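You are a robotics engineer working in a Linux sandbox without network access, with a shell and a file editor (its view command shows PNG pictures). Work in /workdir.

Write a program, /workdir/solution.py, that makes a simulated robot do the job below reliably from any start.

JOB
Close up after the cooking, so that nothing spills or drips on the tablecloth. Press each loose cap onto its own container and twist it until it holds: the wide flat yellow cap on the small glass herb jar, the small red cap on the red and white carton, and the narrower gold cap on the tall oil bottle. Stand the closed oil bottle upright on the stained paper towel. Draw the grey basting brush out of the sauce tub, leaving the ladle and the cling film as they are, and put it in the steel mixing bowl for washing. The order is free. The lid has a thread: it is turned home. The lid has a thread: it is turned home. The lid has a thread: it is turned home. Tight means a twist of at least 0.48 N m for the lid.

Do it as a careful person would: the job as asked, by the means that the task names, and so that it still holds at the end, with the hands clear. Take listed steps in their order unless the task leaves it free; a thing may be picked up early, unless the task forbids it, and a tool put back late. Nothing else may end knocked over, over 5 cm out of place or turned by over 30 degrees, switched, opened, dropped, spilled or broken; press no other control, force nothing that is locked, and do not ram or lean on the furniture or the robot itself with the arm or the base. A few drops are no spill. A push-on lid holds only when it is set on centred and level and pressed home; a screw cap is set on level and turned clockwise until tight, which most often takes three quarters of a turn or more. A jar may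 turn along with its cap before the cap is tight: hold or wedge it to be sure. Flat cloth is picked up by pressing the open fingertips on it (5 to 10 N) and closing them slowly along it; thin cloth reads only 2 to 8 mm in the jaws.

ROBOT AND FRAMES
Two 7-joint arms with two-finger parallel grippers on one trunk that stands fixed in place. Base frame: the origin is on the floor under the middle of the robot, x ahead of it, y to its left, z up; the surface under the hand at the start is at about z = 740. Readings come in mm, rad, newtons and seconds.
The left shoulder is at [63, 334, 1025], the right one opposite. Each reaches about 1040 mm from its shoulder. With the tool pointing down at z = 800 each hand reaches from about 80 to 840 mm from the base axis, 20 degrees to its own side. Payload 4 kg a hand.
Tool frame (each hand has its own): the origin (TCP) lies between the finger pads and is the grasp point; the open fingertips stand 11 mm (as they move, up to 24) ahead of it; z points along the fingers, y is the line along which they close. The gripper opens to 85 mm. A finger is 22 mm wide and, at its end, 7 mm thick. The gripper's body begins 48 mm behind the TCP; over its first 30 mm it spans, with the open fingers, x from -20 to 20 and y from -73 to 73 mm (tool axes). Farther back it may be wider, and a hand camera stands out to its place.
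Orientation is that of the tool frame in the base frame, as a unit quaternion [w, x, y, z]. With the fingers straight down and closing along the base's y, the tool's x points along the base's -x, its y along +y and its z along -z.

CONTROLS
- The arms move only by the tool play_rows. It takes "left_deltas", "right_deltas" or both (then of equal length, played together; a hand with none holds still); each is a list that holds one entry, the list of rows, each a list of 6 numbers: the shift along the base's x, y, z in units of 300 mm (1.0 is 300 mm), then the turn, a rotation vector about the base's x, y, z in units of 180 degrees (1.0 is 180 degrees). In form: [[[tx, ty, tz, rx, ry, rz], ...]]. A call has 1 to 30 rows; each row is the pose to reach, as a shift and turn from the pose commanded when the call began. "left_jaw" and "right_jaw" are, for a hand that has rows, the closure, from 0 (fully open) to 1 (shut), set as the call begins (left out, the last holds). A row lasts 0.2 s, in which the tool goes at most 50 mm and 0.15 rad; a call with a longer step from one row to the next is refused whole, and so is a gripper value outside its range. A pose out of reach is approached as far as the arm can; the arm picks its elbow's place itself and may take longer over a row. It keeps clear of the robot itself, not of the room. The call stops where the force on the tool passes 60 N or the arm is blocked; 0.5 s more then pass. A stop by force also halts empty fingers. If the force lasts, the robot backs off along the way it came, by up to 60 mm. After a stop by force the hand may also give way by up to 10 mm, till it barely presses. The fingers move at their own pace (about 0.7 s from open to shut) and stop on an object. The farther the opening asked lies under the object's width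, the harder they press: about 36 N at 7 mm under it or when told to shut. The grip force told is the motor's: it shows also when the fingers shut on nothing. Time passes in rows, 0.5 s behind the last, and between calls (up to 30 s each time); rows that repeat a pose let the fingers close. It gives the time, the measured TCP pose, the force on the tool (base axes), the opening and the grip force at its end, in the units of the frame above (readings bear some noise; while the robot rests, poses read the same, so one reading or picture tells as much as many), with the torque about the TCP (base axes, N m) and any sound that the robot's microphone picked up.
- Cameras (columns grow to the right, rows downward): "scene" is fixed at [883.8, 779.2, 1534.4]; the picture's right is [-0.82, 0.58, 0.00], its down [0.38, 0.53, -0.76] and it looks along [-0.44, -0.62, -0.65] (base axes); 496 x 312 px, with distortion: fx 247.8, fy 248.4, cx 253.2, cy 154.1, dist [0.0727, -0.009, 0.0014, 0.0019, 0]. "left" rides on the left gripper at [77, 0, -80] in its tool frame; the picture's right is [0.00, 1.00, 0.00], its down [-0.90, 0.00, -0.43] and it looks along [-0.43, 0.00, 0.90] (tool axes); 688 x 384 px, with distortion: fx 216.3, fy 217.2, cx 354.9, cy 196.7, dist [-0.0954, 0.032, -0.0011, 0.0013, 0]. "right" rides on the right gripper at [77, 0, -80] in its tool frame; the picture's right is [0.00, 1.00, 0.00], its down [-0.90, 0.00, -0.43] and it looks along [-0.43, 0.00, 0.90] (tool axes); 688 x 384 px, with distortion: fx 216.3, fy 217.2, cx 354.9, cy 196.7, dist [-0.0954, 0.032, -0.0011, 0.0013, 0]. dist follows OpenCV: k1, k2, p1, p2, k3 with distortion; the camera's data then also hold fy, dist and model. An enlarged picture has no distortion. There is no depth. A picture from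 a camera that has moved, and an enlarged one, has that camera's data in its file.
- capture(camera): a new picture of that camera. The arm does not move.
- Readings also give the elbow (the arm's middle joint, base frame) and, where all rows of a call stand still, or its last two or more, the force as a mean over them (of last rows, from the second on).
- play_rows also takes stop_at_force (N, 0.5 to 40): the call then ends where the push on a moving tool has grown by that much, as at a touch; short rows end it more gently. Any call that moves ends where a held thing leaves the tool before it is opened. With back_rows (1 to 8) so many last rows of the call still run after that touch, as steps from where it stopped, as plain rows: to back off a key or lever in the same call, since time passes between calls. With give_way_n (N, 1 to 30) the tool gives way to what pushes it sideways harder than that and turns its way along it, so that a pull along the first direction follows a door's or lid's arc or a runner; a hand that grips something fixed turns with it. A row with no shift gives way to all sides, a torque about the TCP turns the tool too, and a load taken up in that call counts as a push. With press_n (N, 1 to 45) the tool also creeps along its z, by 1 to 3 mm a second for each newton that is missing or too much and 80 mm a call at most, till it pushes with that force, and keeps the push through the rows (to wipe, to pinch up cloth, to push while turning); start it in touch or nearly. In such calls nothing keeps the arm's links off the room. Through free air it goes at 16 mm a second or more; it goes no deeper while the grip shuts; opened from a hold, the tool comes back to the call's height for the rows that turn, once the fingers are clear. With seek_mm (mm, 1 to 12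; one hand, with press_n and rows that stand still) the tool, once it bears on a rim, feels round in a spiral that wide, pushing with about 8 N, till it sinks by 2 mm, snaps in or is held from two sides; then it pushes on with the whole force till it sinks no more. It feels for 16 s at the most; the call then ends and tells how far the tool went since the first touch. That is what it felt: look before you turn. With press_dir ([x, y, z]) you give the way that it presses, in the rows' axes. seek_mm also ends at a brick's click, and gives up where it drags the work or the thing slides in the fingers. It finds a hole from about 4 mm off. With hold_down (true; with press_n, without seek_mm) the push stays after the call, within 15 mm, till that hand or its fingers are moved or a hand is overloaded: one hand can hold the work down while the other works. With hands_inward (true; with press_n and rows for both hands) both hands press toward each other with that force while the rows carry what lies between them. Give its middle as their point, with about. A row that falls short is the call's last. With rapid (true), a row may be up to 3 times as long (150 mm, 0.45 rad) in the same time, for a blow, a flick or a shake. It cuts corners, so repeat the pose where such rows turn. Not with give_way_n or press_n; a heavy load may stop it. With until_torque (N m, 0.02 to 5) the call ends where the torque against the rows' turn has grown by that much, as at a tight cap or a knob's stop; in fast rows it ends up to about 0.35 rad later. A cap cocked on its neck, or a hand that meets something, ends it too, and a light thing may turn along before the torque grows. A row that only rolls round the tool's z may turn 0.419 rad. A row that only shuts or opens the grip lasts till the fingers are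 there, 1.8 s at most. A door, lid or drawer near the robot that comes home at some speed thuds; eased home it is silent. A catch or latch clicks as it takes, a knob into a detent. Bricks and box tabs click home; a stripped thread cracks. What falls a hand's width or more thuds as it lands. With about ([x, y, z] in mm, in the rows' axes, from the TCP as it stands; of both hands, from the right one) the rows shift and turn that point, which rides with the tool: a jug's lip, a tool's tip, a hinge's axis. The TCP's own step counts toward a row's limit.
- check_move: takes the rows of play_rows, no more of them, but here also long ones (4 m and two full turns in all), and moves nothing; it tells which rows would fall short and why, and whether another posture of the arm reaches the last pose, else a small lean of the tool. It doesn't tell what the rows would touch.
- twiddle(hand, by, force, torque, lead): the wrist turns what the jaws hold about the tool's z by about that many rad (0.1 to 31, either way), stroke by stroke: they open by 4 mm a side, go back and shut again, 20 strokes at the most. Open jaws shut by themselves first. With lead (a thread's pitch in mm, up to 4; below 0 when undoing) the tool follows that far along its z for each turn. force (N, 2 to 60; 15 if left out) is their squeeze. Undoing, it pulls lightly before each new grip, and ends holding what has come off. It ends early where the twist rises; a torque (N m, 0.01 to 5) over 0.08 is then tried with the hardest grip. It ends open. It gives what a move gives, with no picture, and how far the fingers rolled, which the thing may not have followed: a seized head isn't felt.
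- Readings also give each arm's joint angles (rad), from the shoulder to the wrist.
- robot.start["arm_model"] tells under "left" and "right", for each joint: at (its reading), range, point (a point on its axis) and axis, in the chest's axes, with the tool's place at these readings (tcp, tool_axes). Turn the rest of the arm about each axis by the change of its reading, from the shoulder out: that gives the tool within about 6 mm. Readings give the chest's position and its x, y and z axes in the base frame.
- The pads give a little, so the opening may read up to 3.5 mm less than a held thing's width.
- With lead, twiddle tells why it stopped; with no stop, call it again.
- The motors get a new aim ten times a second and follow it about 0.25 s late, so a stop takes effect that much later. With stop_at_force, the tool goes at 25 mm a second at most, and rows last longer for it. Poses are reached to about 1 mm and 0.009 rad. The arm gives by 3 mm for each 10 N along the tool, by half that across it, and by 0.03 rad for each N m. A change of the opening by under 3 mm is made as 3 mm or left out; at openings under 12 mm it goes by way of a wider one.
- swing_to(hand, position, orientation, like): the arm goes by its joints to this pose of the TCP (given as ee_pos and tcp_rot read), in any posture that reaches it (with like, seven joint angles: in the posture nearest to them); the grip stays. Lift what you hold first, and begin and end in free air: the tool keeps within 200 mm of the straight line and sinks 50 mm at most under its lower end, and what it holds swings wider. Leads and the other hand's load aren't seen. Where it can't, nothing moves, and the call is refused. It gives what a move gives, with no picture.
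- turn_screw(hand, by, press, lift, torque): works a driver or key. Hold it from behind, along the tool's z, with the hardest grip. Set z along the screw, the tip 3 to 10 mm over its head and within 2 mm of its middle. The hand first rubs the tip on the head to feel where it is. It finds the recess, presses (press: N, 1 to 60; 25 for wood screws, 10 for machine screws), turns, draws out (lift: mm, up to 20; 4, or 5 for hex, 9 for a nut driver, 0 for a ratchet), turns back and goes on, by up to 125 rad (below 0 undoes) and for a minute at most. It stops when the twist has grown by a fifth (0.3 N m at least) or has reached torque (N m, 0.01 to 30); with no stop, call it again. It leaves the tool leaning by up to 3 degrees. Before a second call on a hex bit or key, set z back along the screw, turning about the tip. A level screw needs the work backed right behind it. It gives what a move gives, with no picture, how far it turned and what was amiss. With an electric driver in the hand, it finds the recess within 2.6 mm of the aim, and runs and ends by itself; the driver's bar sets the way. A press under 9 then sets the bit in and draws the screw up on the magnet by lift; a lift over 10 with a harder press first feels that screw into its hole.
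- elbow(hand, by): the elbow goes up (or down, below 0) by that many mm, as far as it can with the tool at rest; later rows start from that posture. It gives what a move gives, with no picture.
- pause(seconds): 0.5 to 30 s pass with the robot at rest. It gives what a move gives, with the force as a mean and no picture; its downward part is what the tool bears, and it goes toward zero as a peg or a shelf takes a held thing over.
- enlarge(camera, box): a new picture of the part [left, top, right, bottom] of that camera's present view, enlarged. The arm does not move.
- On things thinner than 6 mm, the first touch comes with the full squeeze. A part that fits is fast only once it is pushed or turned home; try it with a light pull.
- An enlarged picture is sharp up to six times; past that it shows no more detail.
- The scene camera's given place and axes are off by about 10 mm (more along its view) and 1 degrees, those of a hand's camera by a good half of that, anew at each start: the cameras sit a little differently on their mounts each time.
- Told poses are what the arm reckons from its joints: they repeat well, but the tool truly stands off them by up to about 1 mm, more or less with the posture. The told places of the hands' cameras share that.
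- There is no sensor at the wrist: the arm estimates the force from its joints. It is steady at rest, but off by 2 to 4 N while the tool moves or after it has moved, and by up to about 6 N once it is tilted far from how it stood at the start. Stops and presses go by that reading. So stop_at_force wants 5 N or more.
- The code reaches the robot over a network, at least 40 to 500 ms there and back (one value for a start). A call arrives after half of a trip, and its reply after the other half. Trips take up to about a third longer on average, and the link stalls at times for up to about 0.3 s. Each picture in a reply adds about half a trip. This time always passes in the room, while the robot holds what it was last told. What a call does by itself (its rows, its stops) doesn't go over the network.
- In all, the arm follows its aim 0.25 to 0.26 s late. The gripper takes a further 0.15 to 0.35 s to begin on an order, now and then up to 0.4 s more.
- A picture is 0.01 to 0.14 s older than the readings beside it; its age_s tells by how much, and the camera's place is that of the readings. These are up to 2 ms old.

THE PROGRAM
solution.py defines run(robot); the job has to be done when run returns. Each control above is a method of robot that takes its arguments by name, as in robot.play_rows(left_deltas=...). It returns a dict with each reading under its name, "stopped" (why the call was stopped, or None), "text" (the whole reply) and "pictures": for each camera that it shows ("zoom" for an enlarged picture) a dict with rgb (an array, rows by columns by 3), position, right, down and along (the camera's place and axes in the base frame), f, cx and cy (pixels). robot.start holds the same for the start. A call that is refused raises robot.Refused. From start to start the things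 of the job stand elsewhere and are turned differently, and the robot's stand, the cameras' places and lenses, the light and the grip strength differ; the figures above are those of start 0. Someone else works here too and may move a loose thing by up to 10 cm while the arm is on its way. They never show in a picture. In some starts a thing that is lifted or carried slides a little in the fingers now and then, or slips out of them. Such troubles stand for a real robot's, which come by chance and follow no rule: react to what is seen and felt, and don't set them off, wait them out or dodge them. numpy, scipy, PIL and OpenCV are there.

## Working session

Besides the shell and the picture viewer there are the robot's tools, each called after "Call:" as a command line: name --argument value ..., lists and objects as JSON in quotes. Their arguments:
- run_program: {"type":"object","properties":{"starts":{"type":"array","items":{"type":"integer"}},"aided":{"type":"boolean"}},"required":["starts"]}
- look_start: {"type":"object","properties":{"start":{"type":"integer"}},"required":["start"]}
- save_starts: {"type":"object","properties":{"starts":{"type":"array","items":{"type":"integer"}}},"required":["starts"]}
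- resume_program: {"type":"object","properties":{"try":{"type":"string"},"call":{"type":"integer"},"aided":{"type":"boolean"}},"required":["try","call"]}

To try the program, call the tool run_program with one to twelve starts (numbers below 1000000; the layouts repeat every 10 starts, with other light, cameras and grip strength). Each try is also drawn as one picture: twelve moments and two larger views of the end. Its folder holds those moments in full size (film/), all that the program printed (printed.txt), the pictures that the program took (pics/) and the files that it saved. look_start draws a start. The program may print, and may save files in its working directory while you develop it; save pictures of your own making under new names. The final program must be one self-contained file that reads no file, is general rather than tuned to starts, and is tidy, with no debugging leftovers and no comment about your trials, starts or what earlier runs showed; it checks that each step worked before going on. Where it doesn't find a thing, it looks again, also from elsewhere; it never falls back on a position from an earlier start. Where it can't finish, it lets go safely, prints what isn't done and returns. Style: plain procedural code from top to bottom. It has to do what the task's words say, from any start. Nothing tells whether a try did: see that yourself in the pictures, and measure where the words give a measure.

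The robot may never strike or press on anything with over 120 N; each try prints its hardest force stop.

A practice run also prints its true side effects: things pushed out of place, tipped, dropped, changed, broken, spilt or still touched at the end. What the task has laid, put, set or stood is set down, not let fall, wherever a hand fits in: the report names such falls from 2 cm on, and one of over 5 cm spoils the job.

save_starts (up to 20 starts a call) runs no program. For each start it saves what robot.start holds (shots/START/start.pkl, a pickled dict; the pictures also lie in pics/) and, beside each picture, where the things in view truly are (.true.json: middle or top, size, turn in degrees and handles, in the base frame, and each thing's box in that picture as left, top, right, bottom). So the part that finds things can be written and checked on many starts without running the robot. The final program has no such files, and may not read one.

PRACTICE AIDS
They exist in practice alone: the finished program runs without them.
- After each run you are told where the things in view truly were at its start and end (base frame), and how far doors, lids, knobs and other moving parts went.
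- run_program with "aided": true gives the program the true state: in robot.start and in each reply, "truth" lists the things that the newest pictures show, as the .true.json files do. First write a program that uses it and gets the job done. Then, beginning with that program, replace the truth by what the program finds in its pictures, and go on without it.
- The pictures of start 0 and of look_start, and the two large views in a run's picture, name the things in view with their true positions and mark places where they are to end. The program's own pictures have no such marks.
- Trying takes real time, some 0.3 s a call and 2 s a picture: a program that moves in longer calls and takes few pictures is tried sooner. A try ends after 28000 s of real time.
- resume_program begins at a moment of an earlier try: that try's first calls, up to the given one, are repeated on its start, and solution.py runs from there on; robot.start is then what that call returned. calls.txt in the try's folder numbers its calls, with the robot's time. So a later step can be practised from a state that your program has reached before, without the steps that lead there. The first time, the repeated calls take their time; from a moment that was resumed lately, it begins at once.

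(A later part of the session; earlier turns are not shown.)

View /workdir/v/a.png

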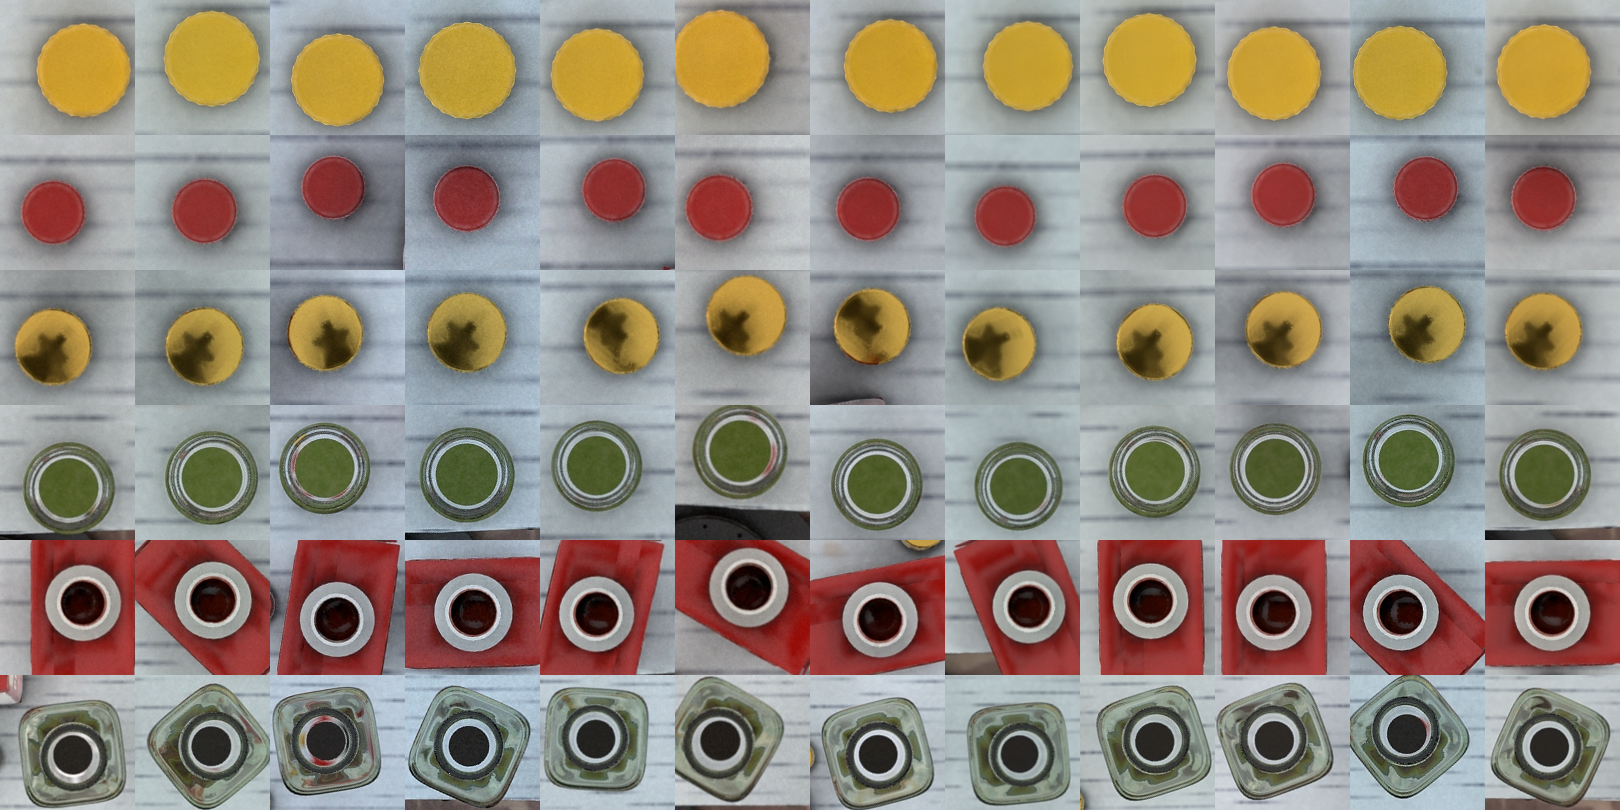

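```bash
cd /workdir && cat build.sh && wc -l src/*.py && cat src/p1_model.py
```

```text
cat src/p1_model.py src/p2_plan.py src/p3_move.py src/p4_truth.py src/p5_steps.py > solution.py
   33 src/data.py
  245 src/p1_model.py
  297 src/p2_plan.py
  136 src/p3_move.py
  116 src/p4_truth.py
  350 src/p5_steps.py
 1177 total
"""Cap the herb jar, the carton and the oil bottle, stand the bottle on the paper towel and put
the basting brush in the steel bowl.

One hand holds a container from the side while the other sets its cap on and twists it. Things are
found with the hand cameras; every hold and path is checked against a sphere model of both arms.
Units are mm, rad, N and N m, in the base frame.
"""
import cv2
import numpy as np
from scipy.optimize import least_squares
from scipy.sparse import coo_matrix
from scipy.sparse.csgraph import dijkstra
from scipy.spatial.transform import Rotation

TABLE = 740.0
HANDS = ("left", "right")
OTHER = {"left": "right", "right": "left"}
UP = np.array([0.0, 0.0, 1.0])
DOWN = np.diag([-1.0, 1.0, -1.0])
OPEN = 85.0
NOTHING = np.zeros((0, 4))
CAMERA = np.array([77.0, 0.0, -80.0])

# Shapes as upright prisms: half length, half width, corner radius, height.
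SHAPES = {
    "jar": [(22, 22, 22, 82), (20, 20, 20, 105)],
    "carton": [(38, 24, 0, 123), (16, 16, 16, 137)],
    "bottle": [(31, 31, 10, 200), (26, 26, 20, 220), (17, 17, 17, 293)],
    "yellow cap": [(20, 20, 20, 18)],
    "red cap": [(14, 14, 14, 11)],
    "gold cap": [(17, 17, 17, 20)],
    "bowl": [(118, 118, 118, 112)],
    "brush": [(100, 25, 20, 175)],
}
CAPS = {"yellow cap": (39.0, 18.0), "red cap": (27.0, 11.0), "gold cap": (33.0, 20.0)}  # diameter, height
CAP_OF = {"jar": "yellow cap", "carton": "red cap", "bottle": "gold cap"}
RIM_HEIGHT = {"jar": 100.0, "carton": 133.0, "bottle": 288.0}
HOLD_HEIGHTS = {"jar": (45, 35, 58), "carton": (70, 50, 90), "bottle": (176, 160, 140)}
# Grips from above: width across the jaws and height of the fingertips.
TOP_GRIPS = {"yellow cap": (39.0, 3.5), "red cap": (27.0, 2.5), "gold cap": (33.0, 3.5),
             "jar": (43.0, 58.0), "carton": (47.0, 92.0), "bottle": (27.0, 245.0)}
LOOKOUTS = {"left": [(400, 520, 1180), (380, 290, 1180)], "right": [(320, -500, 1180), (320, -270, 1180), (320, -40, 1180)]}
GRIP_ROOM = 5.0    # clearance wanted round the hand that grips from above
HOLD_ROOM = 9.0    # and round the two hands while a cap is twisted

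S = {}        # the robot, its last readings and what is known of its arms and cameras
THINGS = {}   # name -> [x, y, yaw] of what stands on the table
RANDOM = np.random.default_rng(0)


class Trouble(Exception):
    """A step did not work."""


# ---------------------------------------------------------------- geometry and arm model

def turned(axis, angle):
    return Rotation.from_rotvec(np.multiply.outer(angle, axis)).as_matrix()


def heading(angle):
    return np.array([np.cos(angle), np.sin(angle), 0.0])


def wrapped(angle, period=2 * np.pi):
    return (angle + period / 2) % period - period / 2


def at(xy, height):
    return np.array([xy[0], xy[1], TABLE + height])


def from_above(yaw, lean=0.0):
    """Fingers down, the camera on the side opposite to heading(yaw), leaning about the closing line."""
    return turned(UP, yaw) @ DOWN @ turned([0, 1, 0], lean)


def yaw_of(rot):
    return np.arctan2(-rot[0, 1], rot[1, 1])


def from_side(azimuth, dip, camera_up):
    along = heading(azimuth) * np.cos(dip) - UP * np.sin(dip)
    closing = heading(azimuth + (-np.pi / 2 if camera_up else np.pi / 2))
    return np.stack([np.cross(closing, along), closing, along], axis=1)


def tip_length(opening):
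    """How far the fingertips stand ahead of the TCP."""
    sine = 0.643 - (OPEN - opening) / 114.3
    return 11.0 + 57.15 * (np.sqrt(1 - sine ** 2) - 0.766)


def load_arms(start):
    chest = np.array(start["chest position"], float)
    for hand in HANDS:
        model = start["arm_model"][hand]
        axes = np.array(model["axis"], float)
        S[hand] = {"at": np.array(model["at"]), "range": np.array(model["range"]),
                   "points": model["point"] + chest, "axes": axes / np.linalg.norm(axes, axis=1)[:, None],
                   "tcp": model["tcp"] + chest, "tool": np.array(model["tool_axes"]).T,
                   "camera": np.zeros(6), "load": NOTHING, "grip": None}


def forward(hand, q):
    """TCP places, tool axes, joint places and joint axes for a batch of postures."""
    arm, q = S[hand], np.atleast_2d(q)
    rot, shift = np.tile(np.eye(3), (len(q), 1, 1)), np.zeros((len(q), 3))
    points, axes = [], []
    for i in range(7):
        points.append(rot @ arm["points"][i] + shift)
        axes.append(rot @ arm["axes"][i])
        rot = rot @ turned(arm["axes"][i], q[:, i] - arm["at"][i])
        shift = points[-1] - rot @ arm["points"][i]
    return rot @ arm["tcp"] + shift, rot @ arm["tool"], np.stack(points, 1), np.stack(axes, 1)


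def inverse(hand, pos, rot, seeds, steps=30):
    """Postures near the seeds that reach the pose, and which of them do."""
    q, limits = np.atleast_2d(np.array(seeds, float)), S[hand]["range"]
    for _ in range(steps):
        tcp, tool, points, axes = forward(hand, q)
        error = np.hstack([(pos - tcp) / 300, Rotation.from_matrix(rot @ tool.transpose(0, 2, 1)).as_rotvec()])
        if np.abs(error).max() < 1e-4:
            break
        jac = np.concatenate([np.cross(axes, tcp[:, None] - points) / 300, axes], 2)
        step = (jac @ np.linalg.solve(jac.transpose(0, 2, 1) @ jac + 1e-3 * np.eye(6), error[..., None]))[..., 0]
        step *= np.minimum(1, 0.5 / (np.abs(step).max(1, keepdims=True) + 1e-9))
        q = np.clip(q + step, limits[:, 0] + 0.1, limits[:, 1] - 0.1)
    return q, np.abs(error).max(1) < 2e-3


def postures(hand, pos, rot):
    """Elbow-up postures that reach the pose, those farthest from the joints' ends first."""
    arm = S[hand]
    wrist = pos - 310 * rot[:, 2] - arm["points"][1]
    if not 260 < np.linalg.norm(wrist) < 722:
        return np.zeros((0, 7))
    first = arm["axes"][0][2] * np.arctan2(wrist[1], wrist[0])
    seeds = [[first + swivel, 0.6, -swivel, 1.5, roll, bend, last] for swivel in (0, -0.7, 0.7)
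             for roll, bend in ((0, 1.2), (1.4, 1), (-1.4, 1), (1.4, -1), (-1.4, -1), (0, -1)) for last in (-1.6, 1.6)]
    q, good = inverse(hand, pos, rot, seeds)
    q = q[good]
    spread = (q - arm["range"].mean(1)) / (np.ptp(arm["range"], axis=1) / 2)
    cost = (spread[:, :6] ** 4).sum(1) + 0.3 * spread[:, 6] ** 8 + 0.4 * q[:, 2] ** 2 + 0.05 * q[:, 4] ** 2
    return q[np.argsort(cost)]


# ---------------------------------------------------------------- clearances

def hand_spheres(opening):
    """Rows of x, y, z, radius in the tool frame; the first FINGER_SPHERES rows are the fingers."""
    tip, half = tip_length(opening), opening / 2
    knuckle = 61 - (OPEN - opening) / 7
    rows = [(x, side * (half + 6), tip - back, 6.5) for side in (-1, 1) for x in (-5.5, 5.5) for back in (6.5, 18, 31)]
    rows += [(x, side * ((half + 17) * (1 - f) + knuckle * f), (tip - 49) * (1 - f) - 80 * f, 13)
             for side in (-1, 1) for x in (-8, 8) for f in (0, 0.5, 1)]
    rows += [(0, y, -67, 20) for y in (-15, 15)] + [(0, y, -88, 21) for y in (-28, 28)]
    rows += [(x, y, -112, 17) for x, y in ((22, 0), (-22, 0), (16, 16), (16, -16), (-16, 16), (-16, -16))]
    rows += [(85, 0, -100, 21), (55, 0, -115, 14), (-43, 0, -97, 17), (-43, 0, -112, 17)]
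    rows += [(60, y, -154, 23) for y in (-27, 0, 27)]
    rows += [(0, 0, z, r) for z, r in ((-128, 40), (-160, 40), (-195, 39), (-230, 40), (-270, 46), (-310, 58))]
    return np.array(rows, float)


FINGER_SPHERES = 24


def placed(spheres, pos, rot):
    """Tool-frame spheres at a batch of poses."""
    pos, rot = np.reshape(pos, (-1, 3)), np.reshape(rot, (-1, 3, 3))
    centres = pos[:, None] + spheres[:, :3] @ rot.transpose(0, 2, 1)
    return np.concatenate([centres, np.broadcast_to(spheres[:, 3:], centres.shape[:2] + (1,))], 2)


def hand_and_load(hand, opening):
    return np.vstack([hand_spheres(opening), S[hand]["load"]])


def arm_spheres(hand, q, opening):
    """Spheres of the hand, its load, the forearm, the upper arm and the arm's foot."""
    tcp, tool, points, _ = forward(hand, q)
    parts = [placed(hand_and_load(hand, opening), tcp, tool)]
    for a, b, count, radius in ((5, 3, 7, 50), (3, 1, 8, 58), (1, 0, 2, 58)):
        f = np.linspace(1, 0, count, endpoint=False)[:, None]
        centres = points[:, None, a] * (1 - f) + points[:, None, b] * f
        parts.append(np.concatenate([centres, np.full(centres.shape[:2] + (1,), radius)], 2))
    return np.concatenate(parts, 1)


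def prisms(names):
    return [tuple(THINGS[name]) + shape for name in names if name in THINGS for shape in SHAPES.get(name, ())]


def body_spheres(name):
    """Spheres that fill a container standing at the origin."""
    if name == "carton":
        return np.array([(x, y, z, 16) for x in (-24, 0, 24) for y in (-10, 10) for z in (16, 40, 64, 88, 112)], float)
    if name == "jar":
        return np.array([(0, 0, z, 23) for z in (14, 30, 50, 70, 85)], float)
    body = [(x, y, z, 21) for x in (-12, 12) for y in (-12, 12) for z in range(18, 200, 28)]
    return np.array(body + [(0, 0, z, 19) for z in (215, 240, 260, 278)], float)


def surroundings():
    """The mast, the arms' feet and the dishes that stand beyond the bare strip of the table."""
    x, y = S["edge"] + 143, S["middle"] + 238
    return [(-40, 0, 0, 55, 45, 40, 900), (60, 330, 0, 48, 48, 48, 160), (60, -330, 0, 48, 48, 48, 160),
            (x + 620, y - 1000, 0, 490, 1000, 0, 20), (x + 615, y + 375, 0, 500, 500, 0, 150),
            (x + 380, y + 600, 0, 500, 500, 0, 110), (x + 900, 0, 0, 450, 2000, 0, 260),
            (x + 650, y - 1300, 0, 500, 500, 0, 130)]


def gap_to_prisms(spheres, shapes):
    """Least distance between the spheres of each pose and the prisms."""
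    gap = np.full(len(spheres), 1e3)
    for x, y, yaw, long, wide, corner, height in shapes:
        dx, dy = spheres[..., 0] - x, spheres[..., 1] - y
        u = np.abs(dx * np.cos(yaw) + dy * np.sin(yaw)) - long + corner
        v = np.abs(dy * np.cos(yaw) - dx * np.sin(yaw)) - wide + corner
        flat = np.hypot(np.maximum(u, 0), np.maximum(v, 0)) + np.minimum(np.maximum(u, v), 0) - corner
        above = spheres[..., 2] - TABLE - height
        distance = np.where((flat > 0) & (above > 0), np.hypot(flat, above), np.maximum(flat, above))
        gap = np.minimum(gap, (distance - spheres[..., 3]).min(1))
    return gap


def gap_to_room(spheres, without=(), table=True):
    gap = gap_to_prisms(spheres, prisms(name for name in THINGS if name not in without) + surroundings())
    return np.minimum(gap, (spheres[..., 2] - spheres[..., 3]).min(1) - TABLE) if table else gap


def gap_between(spheres, others):
    """Least distance between the spheres of each pose and one set of other spheres."""
    a, b = spheres[..., :3], others[:, :3]
    squared = (a ** 2).sum(-1)[..., None] + (b ** 2).sum(-1) - 2 * a @ b.T
    return (np.sqrt(np.maximum(squared, 0)) - spheres[..., 3:] - others[:, 3]).min((1, 2))


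def arm_gap(hand, q, opening, others=None, without=(), table=True):
    """Clearance of postures from the room, from the arm's own shoulder and from the other arm."""
    spheres = arm_spheres(hand, q, opening)
    gap = gap_to_room(spheres[:, :-2], without, table)
    gap = np.minimum(gap, gap_between(spheres[:, :-17], spheres[0, -2:]))
    return gap if others is None else np.minimum(gap, gap_between(spheres, others))
```

```bash
cd /workdir && cat src/p2_plan.py
```

```text
# ---------------------------------------------------------------- planning

def joint_line(a, b):
    return np.linspace(a, b, int(np.abs(b - a).max() / 0.04) + 2)


def plan_path(hand, start, goal, opening, others):
    """Postures to pass through from start to goal, keeping well clear except near the two ends."""
    ends = arm_gap(hand, [start, goal], opening, others)

    def free(a, b):
        line = joint_line(a, b)
        need = np.minimum(30, np.minimum(ends[0] - 3 + 25 * np.abs(line - start).max(1),
                                         ends[1] - 3 + 25 * np.abs(line - goal).max(1)))
        return all(np.all(arm_gap(hand, line[part], opening, others) > need[part])
                   for part in (slice(None, None, 5), slice(None)))

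    limits = S[hand]["range"] + [0.1, -0.1]
    trees = [[[start]], [[goal]]]
    if free(start, goal):
        return [goal]
    for tree, end in zip(trees, (start, goal)):
        pos, rot = (part[0] for part in forward(hand, end)[:2])
        for back, rise in ((0, 70), (70, 0), (50, 50), (130, 30), (110, 110)):
            via, good = inverse(hand, pos - back * rot[:, 2] + rise * UP, rot, end)
            if good[0] and free(end, via[0]):
                tree.append([end, via[0]])
    for attempt in range(800):
        mine, theirs = trees[attempt % 2], trees[1 - attempt % 2]
        branch = mine[RANDOM.integers(len(mine))]
        via = branch[-1] + RANDOM.uniform(0, 0.6) * (theirs[0][0] - branch[-1]) + RANDOM.normal(0, RANDOM.uniform(0.1, 0.45), 7)
        via = np.clip(via, limits[:, 0], limits[:, 1])
        if not free(branch[-1], via):
            continue
        mine.append(branch + [via])
        for far in sorted(theirs, key=lambda b: np.abs(b[-1] - via).sum())[:2]:
            if free(via, far[-1]):
                path = (mine[-1] + far[::-1])[::1 - 2 * (attempt % 2)]
                short = [0]
                while short[-1] < len(path) - 1:
                    short.append(next(j for j in range(len(path) - 1, short[-1], -1)
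                                      if j == short[-1] + 1 or free(path[short[-1]], path[j])))
                return [path[j] for j in short[1:]]
    return None


def follow(hand, q, points, rots):
    """Postures that take the tool from q through the poses in straight lines, or None."""
    line = [q]
    for point, rot in zip(points, np.broadcast_to(rots, (len(points), 3, 3))):
        q, good = inverse(hand, point, rot, q)
        if not good[0] or np.abs(q[0] - line[-1]).max() > 0.8:
            return None
        line.append(q[0])
    return np.array(line)


def plan_glide(hand, goal, goal_rot, goal_q, opening, others):
    """Tool poses up, across and down to the goal, no higher than needed, or None."""
    q = joints(hand)
    start, rot = pose(hand)
    tilt = Rotation.align_vectors([goal_rot[:, 2]], [rot[:, 2]])[0].as_rotvec()
    roll = Rotation.from_matrix((turned(tilt, 1.0) @ rot).T @ goal_rot).as_rotvec()[2]
    wanted = (goal_q[6] - q[6]) * np.sign(forward(hand, q)[3][0, 6] @ rot[:, 2])
    roll = wanted + wrapped(roll - wanted)
    ends = arm_gap(hand, [q, goal_q], opening, others)
    aside = np.cross(UP, goal - start) / (np.linalg.norm((goal - start)[:2]) + 1e-6)
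    top = max(start[2], goal[2])
    routes = [[start, start, (start + goal) / 2, goal, goal]]
    for rise, swerve in ((0, 0), (0, 90), (0, -90), (60, 0), (60, 120), (60, -120), (130, 0), (200, 0), (280, 0)):
        a, b = np.r_[start[:2], top + rise], np.r_[goal[:2], top + rise]
        routes.append([start, a, (a + b) / 2 + swerve * aside, b, goal])
    for corners in routes:
        points, shares = [], []
        for a, b, begun, done in zip(corners, corners[1:], (0, 0, 0.5, 1), (0, 0.5, 1, 1)):
            count = int(np.ceil(max(np.linalg.norm(b - a) / 38, (done - begun) * np.hypot(roll, np.linalg.norm(tilt)) / 0.125)))
            points += list(np.linspace(a, b, count + 1)[1:])
            shares += list(np.linspace(begun, done, count + 1)[1:])
        points, shares = np.array(points + [goal]), np.array(shares + [1.0])
        rots = turned(tilt, shares) @ rot @ turned(UP, roll * shares)
        need = np.minimum(25, np.minimum(ends[0] - 3 + np.linalg.norm(points - start, axis=1) / 12,
                                         ends[1] - 3 + np.linalg.norm(points - goal, axis=1) / 12))
        if np.any(gap_to_room(placed(hand_and_load(hand, opening), points, rots)) < need):
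            continue
        way = follow(hand, q, points, rots)
        if way is not None and np.abs(way[:, 6]).max() < 2.85 and np.abs(way[-1] - goal_q).max() < 1.2 \
                and np.all(arm_gap(hand, way[1:], opening, others) > need):
            return points, rots
    return None


def plan_top_grip(name, need):
    """A grip from straight above by the right hand, with that much room: its pose and posture, or None."""
    width, tips = TOP_GRIPS[name]
    yaws = THINGS[name][2] + np.array([0, np.pi]) if name == "carton" else np.radians(np.arange(0, 360, 10))
    line = at(THINGS[name], tips + tip_length(width)) + np.linspace(0, 120, 7)[:, None] * UP
    rots = from_above(yaws)
    spheres = placed(hand_spheres(width + 18), np.tile(line, (len(yaws), 1)), np.repeat(rots, 7, 0))
    gaps = gap_to_room(spheres, (name,), table=False).reshape(-1, 7).min(1)
    for k in np.argsort(-np.minimum(gaps, 25) + 2 * np.cos(yaws)):
        if gaps[k] >= need:
            for q in postures("right", line[0], rots[k])[:3]:
                way = follow("right", q, line[2::2], rots[k])
                if way is not None and np.abs(way[:, 6]).max() < 2.8 and \
                        arm_gap("right", way, width + 18, without=(name,), table=False).min() >= need - 1:
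                    return {"pos": line[0], "before": line[-1], "rot": rots[k], "yaw": yaws[k], "q": way[-1],
                            "width": width, "opening": width + 18}
    return None


def twist_sweep(name):
    """The right arm's postures over the container, round the last joint clockwise, and their spheres."""
    diameter = CAPS[CAP_OF[name]][0]
    pos = at(THINGS[name], RIM_HEIGHT[name] - 12 + tip_length(diameter))
    for q in postures("right", pos, from_above(np.pi))[:1]:
        sweep = np.tile(q, (37, 1))
        sweep[:, 6] = np.linspace(-2.7, 2.7, 37) * -S["right"]["axes"][0][2]
        spheres = arm_spheres("right", sweep, diameter + 12)
        return sweep, spheres[:, :-17], gap_to_room(spheres[:, :-2], (name, CAP_OF[name]))
    return None


def plan_twist(sweep, holding, coming, least):
    """The best free stroke of that sweep beside the holding hand, and where in it to let that hand come, or None."""
    q, spheres, gaps = sweep
    gaps, passing, best = np.minimum(gaps, gap_between(spheres, holding)), gap_between(spheres, coming), None
    for need in (least + 12, least + 8, least + 4, least):
        for first, end in np.flatnonzero(np.diff(np.r_[0, gaps > need, 0])).reshape(-1, 2):
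            steps = min(end - first - 1, 16)
            first += (end - first - 1 - steps) // 2
            wait = first + np.argmax(np.minimum(passing[first:first + steps + 1], 20))
            score = min(steps, 12) * 1.5 + need - least
            if steps >= 6 and passing[wait] > least and (best is None or score > best["score"]):
                best = {"q": q[wait], "yaw": yaw_of(forward("right", q[wait])[1][0]), "stroke": 0.15 * steps,
                        "used": 0.15 * (wait - first), "score": score}
    return best


def side_grips(name, need):
    """Grips from the left side that the hand alone has room for, the best first."""
    yaw, cap = THINGS[name][2], CAP_OF[name]
    if name == "jar":
        sides = [(azimuth, 43.0) for azimuth in np.radians(np.arange(-150, -15, 15))]
    else:
        widths = (47.0, 75.0) if name == "carton" else (62.0, 62.0)
        sides = [(yaw + k * np.pi / 2, widths[k % 2]) for k in range(4) if np.sin(yaw + k * np.pi / 2) < -0.3]
    grips = []
    for azimuth, width in sides:
        opening = min(OPEN, width + 26)
        kinds = [(rank, height, dip, up, back, rise) for rank, height in enumerate(HOLD_HEIGHTS[name])
                 for dip in (0.1, 0.3, 0.5) for up in (True, False) for back, rise in ((80, 25), (60, 70), (25, 110))]
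        rots = np.array([from_side(azimuth, dip, up) for _, _, dip, up, _, _ in kinds])
        lines = np.array([at(THINGS[name], height) - rot[:, 2] * (tip_length(width) - 15)
                          + np.linspace(0, 1, 6)[:, None] * (UP * rise - heading(azimuth) * back)
                          for (_, height, _, _, back, rise), rot in zip(kinds, rots)])
        spheres = placed(hand_spheres(opening), lines, np.repeat(rots, 6, 0))
        gaps = np.minimum(gap_to_room(spheres, (name, cap)), gap_to_prisms(spheres[:, FINGER_SPHERES:], prisms([name])) + 6)
        gaps = np.minimum(gaps.reshape(-1, 6).min(1), gap_to_prisms(spheres[5::6], prisms([name])) + 6)
        gaps = np.minimum(gaps, gap_to_room(placed(hand_spheres(width), lines[:, 0], rots), (name, cap)))
        for (rank, _, dip, up, _, rise), rot, line, gap in zip(kinds, rots, lines, gaps):
            if gap >= need:
                merit = min(gap, 22) - 10 * abs(dip - (0.3 if name == "bottle" else 0)) - rise / 30 - 1.5 * rank - 3 * (not up) - 9 * np.sin(azimuth) \
                    - (6 if width > 70 else 0)
                grips.append((merit, line, rot, width, opening))
    return sorted(grips, key=lambda grip: -grip[0])


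def plan_hold(name, need):
    """A side grip by the left hand that leaves the right hand room to twist the cap, or None."""
    grips, without = side_grips(name, need), (name, CAP_OF[name])
    sweep = twist_sweep(name) if grips else None
    if sweep is None:
        return None
    pairs = []
    for grip in grips[:150]:
        _, line, rot, width, opening = grip
        twist = plan_twist(sweep, placed(hand_spheres(width), line[0], rot)[0],
                           np.vstack(placed(hand_spheres(opening), line[[0, 2, 5]], [rot] * 3)), need)
        if twist is not None:
            pairs.append((grip[0] + twist["score"],) + grip[1:])
    tried = []
    for score, line, rot, width, opening in sorted(pairs, key=lambda pair: -pair[0]):
        if len(tried) > 14 or sum(rot.tobytes() == key for key in tried) > 1:
            continue
        tried.append(rot.tobytes())
        for q in postures("left", line[0], rot)[:5]:
            way = follow("left", q, line[1:], rot)
            if way is None or arm_gap("left", way, opening, without=without).min() < need - 1 \
                    or gap_to_room(arm_spheres("left", way, opening)[:, -17:-2]).min() < 25:
                continue
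            twist = plan_twist(sweep, arm_spheres("left", q, width)[0],
                               np.vstack(arm_spheres("left", way[[0, 2, 5]], opening)), need)
            if twist is not None:
                return {"pos": line[0], "before": line[-1], "rot": rot, "q": way[-1], "width": width,
                        "opening": opening, "twist": twist, "score": score}
    return None


def cheapest_way(costs, first, last):
    """The cells of the cheapest way through a grid, or None."""
    cells = np.arange(costs.size).reshape(costs.shape)
    pairs = [(cells[:-1], cells[1:], 1), (cells[:, :-1], cells[:, 1:], 1),
             (cells[:-1, :-1], cells[1:, 1:], 1.41), (cells[:-1, 1:], cells[1:, :-1], 1.41)]
    a, b, length = (np.concatenate([np.broadcast_to(pair[k], pair[0].shape).ravel() for pair in pairs]) for k in range(3))
    graph = coo_matrix((length * (costs.flat[a] + costs.flat[b]), (a, b)), (costs.size, costs.size))
    totals, previous = dijkstra(graph.tocsr(), directed=False, indices=last, return_predecessors=True)
    way = [first]
    while way[-1] != last and totals[first] < 1e5:
        way.append(previous[way[-1]])
    return way if way[-1] == last else None


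def plan_carry(hand, q, name, width, goal, spins, lifts):
    """Tool poses that carry a gripped container upright to the goal, over the table and as low as can be."""
    tcp, tool = (part[0] for part in forward(hand, q)[:2])
    start, end = at(THINGS[name], 0), at(goal, 0)
    xs = np.arange(min(start[0], end[0], S["edge"] + 40) - 5, S["edge"] + 440, 10)
    ys = np.arange(min(start[1], end[1]) - 100, max(start[1], end[1]) + 100, 10)
    feet = np.array([at((x, y), 0) for x in xs for y in ys])
    first, last = (np.linalg.norm(feet - point, axis=1).argmin() for point in (start, end))
    feet[last], feet[first] = end, start
    gone, to_go = np.linalg.norm(feet - start, axis=1), np.linalg.norm(feet - end, axis=1)
    for lift in lifts:
        for spin in spins:
            spun = turned(UP, spin * (gone + 1e-6) / (gone + to_go + 1e-6))
            tcps, tools = feet + lift * UP + spun @ (tcp - start), spun @ tool
            spheres = np.concatenate([placed(body_spheres(name), feet + lift * UP, spun @ turned(UP, THINGS[name][2])),
                                      placed(hand_spheres(width), tcps, tools)], 1)
            gaps = gap_to_room(spheres, (name,), table=False)
            reach = np.linalg.norm(tcps - 310 * tools[:, :, 2] - S[hand]["points"][1], axis=1)
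            need = np.minimum(9, np.minimum(gaps[first] - 2.5 + gone / 15, gaps[last] - 2.5 + to_go / 15))
            costs = 1 + np.maximum(35 - gaps, 0) ** 2 / 150 + 1e6 * ((gaps < need) | (reach < 255) | (reach > 726))
            cells = cheapest_way(costs.reshape(len(xs), len(ys)), first, last) if gaps[last] > 2 else None
            if cells is None:
                continue
            cells = cells[:-1:2] + [last] * (1 + (first == last))
            way = follow(hand, q, tcps[cells], tools[cells])
            if way is not None and gap_to_room(arm_spheres(hand, way, width)[:, -17:-2], (name,)).min() > 15:
                return {"tcps": tcps[cells], "tools": tools[cells], "lift": lift, "spin": spin}
    return None


def free_places(name):
    """Places and turns for a container on bare table, near and roomy ones first."""
    x, y, yaw = THINGS[name]
    others = [n for n in THINGS if n != name]
    shifts = np.array([(dx, dy) for dx in range(-200, 201, 20) for dy in range(-240, 461, 20)], float)
    shifts = shifts[x + shifts[:, 0] >= min(x, S["edge"] + 43)]
    feet, places = np.c_[shifts + (x, y), np.full(len(shifts), TABLE)], []
    for spin in [0] + ([wrapped(np.radians(80) - yaw, np.pi)] if name == "carton" else []):
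        body = placed(body_spheres(name), feet, np.tile(turned(UP, yaw + spin), (len(feet), 1, 1)))
        gaps = gap_to_prisms(body, prisms(others) + surroundings())
        costs = np.hypot(*shifts.T) + 15 * abs(spin)
        for other in others:
            if other in CAP_OF or other in CAPS:
                costs += 1.2 * np.maximum((110 if other in CAP_OF else 85) - gap_to_prisms(body, prisms([other])), 0)
        kept = []
        for k in np.argsort(costs):
            if gaps[k] > 16 and all(np.hypot(*(shifts[k] - shifts[j])) > 15 + len(kept) * 1.5 for j in kept):
                kept.append(k)
        places += [(costs[k], [feet[k, 0], feet[k, 1], yaw + spin]) for k in kept if np.any(shifts[k]) or abs(spin) > 0.2]
    return sorted(places)


def plan_shift(name, grip, place, lifts):
    q = follow("right", grip["q"], [grip["pos"]], grip["rot"])
    spin = wrapped(place[2] - THINGS[name][2])
    return None if q is None else plan_carry("right", q[-1], name, TOP_GRIPS[name][0], place, [spin], lifts)


def plan_room(name):
    """Which container to move where so that this one and its cap can be worked on: name and place, or None."""
    cap = CAP_OF[name]
    cap_is_free = plan_top_grip(cap, GRIP_ROOM) is not None
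    spot = np.array([[list(at(THINGS[name if cap_is_free else cap], 10)) + [0]]])
    near = {mover: gap_to_prisms(spot, prisms([mover]))[0] for mover in CAP_OF}
    grips = {mover: plan_top_grip(mover, GRIP_ROOM) for mover in CAP_OF if near[mover] < 250}
    moves = sorted((cost + 0.5 * max(near[mover], 0), mover, place) for mover in grips if grips[mover]
                   for cost, place in free_places(mover))
    partial = []
    for cost, mover, place in moves[:70]:
        home, THINGS[mover] = THINGS[mover], place
        frees_cap = plan_top_grip(cap, GRIP_ROOM + 2) is not None
        solves = frees_cap and plan_hold(name, HOLD_ROOM + 2) is not None
        gain = min(gap_to_prisms(spot, prisms([mover]))[0], 120) - near[mover]
        THINGS[mover] = home
        if solves and plan_shift(mover, grips[mover], place, (5, 30)):
            return mover, place
        if solves or (gain > 30 and not (cap_is_free and mover == name)):
            partial.append((cost - 300 * frees_cap - 3 * gain, mover, place))
    for lifts in ((5, 30), (150,)):
        for _, mover, place in sorted(partial)[:8]:
            if plan_shift(mover, grips[mover], place, lifts):
                return mover, place
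    return None
```

```bash
cd /workdir && cat src/p3_move.py src/p4_truth.py
```

```text
# ---------------------------------------------------------------- moving

def act(control, **arguments):
    reply = getattr(S["robot"], control)(**arguments)
    S["now"] = {**S["now"], **reply}
    return reply


def pose(hand):
    w, x, y, z = S["now"][hand + "_tcp_rot"]
    return np.array(S["now"][hand + "_ee_pos"], float), Rotation.from_quat([x, y, z, w]).as_matrix()


def joints(hand):
    return np.array(S["now"][hand + "_joint angles"], float)


def width(hand):
    return S["now"][hand + "_width"]


def other_arm(hand):
    return arm_spheres(OTHER[hand], joints(OTHER[hand]), width(OTHER[hand]))[0]


def play(hand, rows, **options):
    return act("play_rows", **{hand + "_deltas": [np.asarray(rows, float).tolist()]}, **options)


def set_jaws(hand, opening):
    """Drive the fingers to that opening; 0 grips with full force."""
    play(hand, np.zeros((1, 6)), **{hand + "_jaw": float(np.clip(1 - opening / OPEN, 0, 1))})
    return width(hand)


def travel(hand, points, rots, pace=30.0, **options):
    """Take the tool through the poses in straight lines, at pace mm a row; returns why it stopped, or None."""
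    pos, rot = pose(hand)
    stations = []
    for point, goal in zip(points, rots):
        turn = Rotation.from_matrix(goal @ rot.T).as_rotvec()
        count = int(max(np.linalg.norm(point - pos) / pace, np.linalg.norm(turn) / min(0.135, pace / 200))) + 1
        stations += [(pos + f * (point - pos), Rotation.from_rotvec(f * turn).as_matrix() @ rot)
                     for f in np.arange(1, count + 1) / count]
        pos, rot = point, goal
    pos, rot = pose(hand)
    for first in range(0, len(stations), 23):
        part = stations[first:first + 23]
        reply = play(hand, [np.r_[(p - pos) / 300, Rotation.from_matrix(r @ rot.T).as_rotvec() / np.pi]
                            for p, r in part], **options)
        pos, rot = part[-1]
        if reply["stopped"]:
            return reply["stopped"]
        if np.linalg.norm(pose(hand)[0] - pos) > 12:
            return "the arm fell short"
    return None


def move(hand, pos, rot=None, pace=30.0, **options):
    """A straight move that must not meet anything."""
    stopped = travel(hand, [np.asarray(pos, float)], [pose(hand)[1] if rot is None else rot], pace, **options)
    if stopped:
        raise Trouble(f"{hand} hand: {stopped}")


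def settle(hand, pos, rot):
    """Take out what is left of the way to a pose."""
    for _ in range(3):
        now, tool = pose(hand)
        shift, turn = pos - now, Rotation.from_matrix(rot @ tool.T).as_rotvec()
        note("settle", shift.round(2), turn.round(4))
        if np.linalg.norm(shift) < 0.4 and np.linalg.norm(turn) < 0.005:
            break
        play(hand, [0.6 * np.r_[shift / 300, turn / np.pi]])


def hop(hand, pos, rot, q, splits=2):
    """One swing by the joints, in halves if the arm refuses it whole."""
    x, y, z, w = Rotation.from_matrix(rot).as_quat().tolist()
    try:
        reply = act("swing_to", hand=hand, position=np.asarray(pos, float).tolist(), orientation=[w, x, y, z],
                    like=q.tolist())
    except S["robot"].Refused as refusal:
        if not splits:
            raise Trouble(f"{hand} hand: {refusal}")
        half = (joints(hand) + q) / 2
        hop(hand, *(part[0] for part in forward(hand, half)[:2]), half, splits - 1)
        return hop(hand, pos, rot, q, splits - 1)
    if reply["stopped"]:
        raise Trouble(f"{hand} hand: {reply['stopped']}")


def free_posture(hand, pos, rot, need=15.0):
    """A posture for that pose that is clear of everything, preferably near the present one, or None."""
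    found = postures(hand, pos, rot)[:8]
    if len(found):
        gaps = arm_gap(hand, found, width(hand), other_arm(hand))
        costs = np.arange(len(found)) * 0.15 + np.abs(found - joints(hand)).max(1) - np.minimum(gaps, 40) / 40
        for k in np.argsort(costs):
            if gaps[k] > need:
                return found[k]
    return None


def go(hand, pos, rot, q=None):
    """Bring a hand to a pose through free air, round the other arm and all that stands on the table."""
    q = free_posture(hand, pos, rot) if q is None else q
    if q is None:
        raise Trouble(f"the {hand} hand cannot reach {np.round(pos)}")
    glide = plan_glide(hand, pos, rot, q, width(hand), other_arm(hand))
    note("go", hand, pos.round(), "glide" if glide else "swing")
    if glide:
        stopped = travel(hand, *glide, pace=42)
        if stopped and "fell short" not in stopped:
            raise Trouble(f"{hand} hand: {stopped}")
        note("  off", stopped, (joints(hand) - q).round(2))
        if not stopped and np.abs(joints(hand) - q).max() < (0.15 if rot[2, 2] > -0.8 else 0.45):
            return
    path = plan_path(hand, joints(hand), q, width(hand), other_arm(hand))
    if path is None:
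        raise Trouble(f"the {hand} hand has no free way to {np.round(pos)}")
    stops, last = [], joints(hand)
    for corner in path:
        tcps = forward(hand, np.linspace(last, corner, 9))[0]
        bulge = np.linalg.norm(tcps - np.linspace(tcps[0], tcps[-1], 9), axis=1).max()
        stops += list(np.linspace(last, corner, int(np.sqrt(bulge / 30)) + 2)[1:])
        last = corner
    for stop in stops[:-1]:
        hop(hand, *(part[0] for part in forward(hand, stop)[:2]), stop)
    hop(hand, pos, rot, q)


def park(hand):
    go(hand, np.array(LOOKOUTS[hand][0], float), from_above(np.pi, 0.3))


# truth stubs
TR = {}
def truth():
    for t in S["now"].get("truth", []):
        n = {"spice jar": "jar", "passata carton": "carton", "olive oil bottle": "bottle", "stained paper towel": "towel",
             "steel mixing bowl": "bowl", "basting brush": "brush"}.get(t["name"])
        if t["name"] == "lid":
            n = min(CAPS, key=lambda c: abs(CAPS[c][0] - t["size"][0]))
        if n: TR[n] = t
    return TR
def tpos(n):
    t = truth()[n]
    return [t["centre"][0], t["centre"][1], np.radians(t.get("yaw") or 0)]
def save(p, tag):
    import pickle
    S["n"] = S.get("n", 0) + 1
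    pickle.dump({"pic": p, "truth": dict(truth()), "pose": {h: pose(h) for h in HANDS}, "things": dict(THINGS), "w": {h: width(h) for h in HANDS}}, open(f"d{S['n']:03d}_{tag.replace(' ', '')}.pkl", "wb"))
def note(*a):
    print("  .", S["now"]["time_s"], *a)
def log(tag, h="right"):
    r = S["now"]; P, R = pose(h)
    ex = [l for l in r['text'].split('\n') if not l.startswith(('left_', 'right_', 'time_s', 'chest', 'left joints', 'right joints', 'stopped', 'head pan'))]
    g = S[h]["grip"]; t = truth().get(g["name"]) if g else None
    held = f"in {(R.T @ (t['centre'] - P)).round(1)} tilt {t.get('tilt')} yaw {t.get('yaw')} z {t.get('foot_top_z')}" if t else ""
    print(tag, h[0], r['time_s'], r[h + '_ee_pos'], 'F', r[h + '_wrist_force'], 'Tz', r['right_torque'][2], r['left_torque'][2],
          'w', r[h + '_width'], r[h + '_grip_force'], held, (r['stopped'] or '')[:70], ex or "")

def project(picture, points):
    d = np.asarray(points, float) - picture["position"]
    depth = np.maximum(d @ picture["along"], 1.0)
    x, y = d @ picture["right"] / depth, d @ picture["down"] / depth
    if picture.get("dist") is not None:
        k1, k2, p1, p2, _ = picture["dist"]
        r2 = np.minimum(x * x + y * y, 4.0)
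        gain = 1 + k1 * r2 + k2 * r2 * r2
        x, y = x * gain + 2 * p1 * x * y + p2 * (r2 + 2 * x * x), y * gain + p1 * (r2 + 2 * y * y) + 2 * p2 * x * y
    return np.stack([picture["cx"] + picture["f"] * x, picture["cy"] + picture.get("fy", picture["f"]) * y], -1)

def capture(hand, tag):
    p = act("capture", camera=hand)["pictures"][hand]; save(p, tag); return p

def enlarge(hand, point, span, tag):
    pos, rot = pose(hand)
    lens = dict(S["lens"][hand], position=pos + rot @ CAMERA, right=rot @ [0, 1, 0], down=rot @ [-.903, 0, -.429], along=rot @ [-.429, 0, .903])
    u, v = project(lens, point)
    half = max(span / 2 * lens["f"] / ((point - lens["position"]) @ lens["along"]), 32)
    box = [int(np.clip(a, 0, b)) for a, b in zip((u - half * 1.3, v - half, u + half * 1.3, v + half), (688, 384) * 2)]
    p = act("enlarge", camera=hand, box=box)["pictures"]["zoom"]; save(p, tag); return p

def hover(hand, point, yaw, heights=(200, 280, 360, 430)):
    """Bring the hand's camera straight above a point."""
    for height in heights:
        for turn in (0, 0.5, -0.5, 1, -1, 1.6, -1.6, 2.3, -2.3, 3.1):
            rot = from_above(yaw + turn)
            pos = point + UP * height - rot @ CAMERA
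            if gap_to_room(placed(hand_and_load(hand, width(hand)), pos, rot))[0] > 25:
                q = free_posture(hand, pos, rot, 25)
                if q is not None and abs(q[6]) < 2.7:
                    return go(hand, pos, rot, q)
    raise Trouble("no place to look from")

def locate(name, yaw=None, hand="right"):
    height = CAPS[name][1] if name in CAPS else RIM_HEIGHT[name]
    for k in range(2):
        hover(hand, at(THINGS[name], height), yaw_of(pose(hand)[1]) if yaw is None else yaw)
        enlarge(hand, at(THINGS[name], height), 120, name)
        capture(hand, "wide" + name)
        old, THINGS[name] = THINGS[name], tpos(name)
        if np.hypot(old[0] - THINGS[name][0], old[1] - THINGS[name][1]) < 20: break
        print("MOVED", name, old, THINGS[name])
    for n in list(THINGS):
        if n in SHAPES and np.hypot(*np.subtract(tpos(n), THINGS[n])[:2]) > 15:
            print("MOVED OTHER", n, THINGS[n], tpos(n)); THINGS[n] = tpos(n)

def cap_picture(cap):
    pos, rot = pose("right")
    return enlarge("right", pos + rot @ [0, 0, 12], 75, "held " + cap)

def cap_has_slid(cap, reference):
    cap_picture(cap)
    P, R = pose("right")
    d = R.T @ (truth()[cap]["centre"] - P)
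    return np.hypot(d[0], d[2] - (tip_length(CAPS[cap][0]) + TOP_GRIPS[cap][1] - CAPS[cap][1] / 2)) > 2.5

def locate_brush(hand):
    neck, yaw = S["brush"]
    for k in range(2):
        hover(hand, neck + heading(yaw) * 30 + heading(yaw + np.pi / 2) * (70 * k - 35), yaw_of(pose(hand)[1]), (260, 340))
        capture(hand, "brush" + hand); enlarge(hand, neck, 240, "brushz" + hand)
    true_brush()

def true_brush():
    t = truth()["brush"]; yaw = np.radians(t["yaw"])
    S["brush"] = (np.array([*t["centre"][:2], t["foot_top_z"][1] - 9.0]) - 48 * heading(yaw), yaw)
    print("brush", t)

def calibrate():
    point = at(THINGS["yellow cap"], 18)
    for height, yaw in ((400, 1.6), (400, -1.54), (200, -1.54), (200, 1.6)):
        hover("right", point, yaw + np.pi, (height, height + 60, height + 160)); enlarge("right", point, 120, "calib")

def survey():
    for hand, y in (("left", 400), ("right", -480), ("right", -260), ("right", -40), ("left", 520)):
        go(hand, np.array([400., y, 1180]), from_above(np.pi, 0.3)); capture(hand, "survey" + hand)
    truth()
    dx, dy = np.array(tpos("towel")[:2]) - (358, 238)
    S.update(edge=215 + dx, middle=dy)
    for n, y in zip(CAPS, (20, -80, -200)):
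        TR.setdefault(n, {"centre": [330 + dx, y + dy, 0]})
    for n in list(CAPS) + list(CAP_OF) + ["towel", "bowl"]:
        if n not in [CAP_OF[c] for c in S["closed"]]: THINGS[n] = tpos(n)
    true_brush()
    if "calibrated" not in S:
        S["calibrated"] = 1; calibrate()
```

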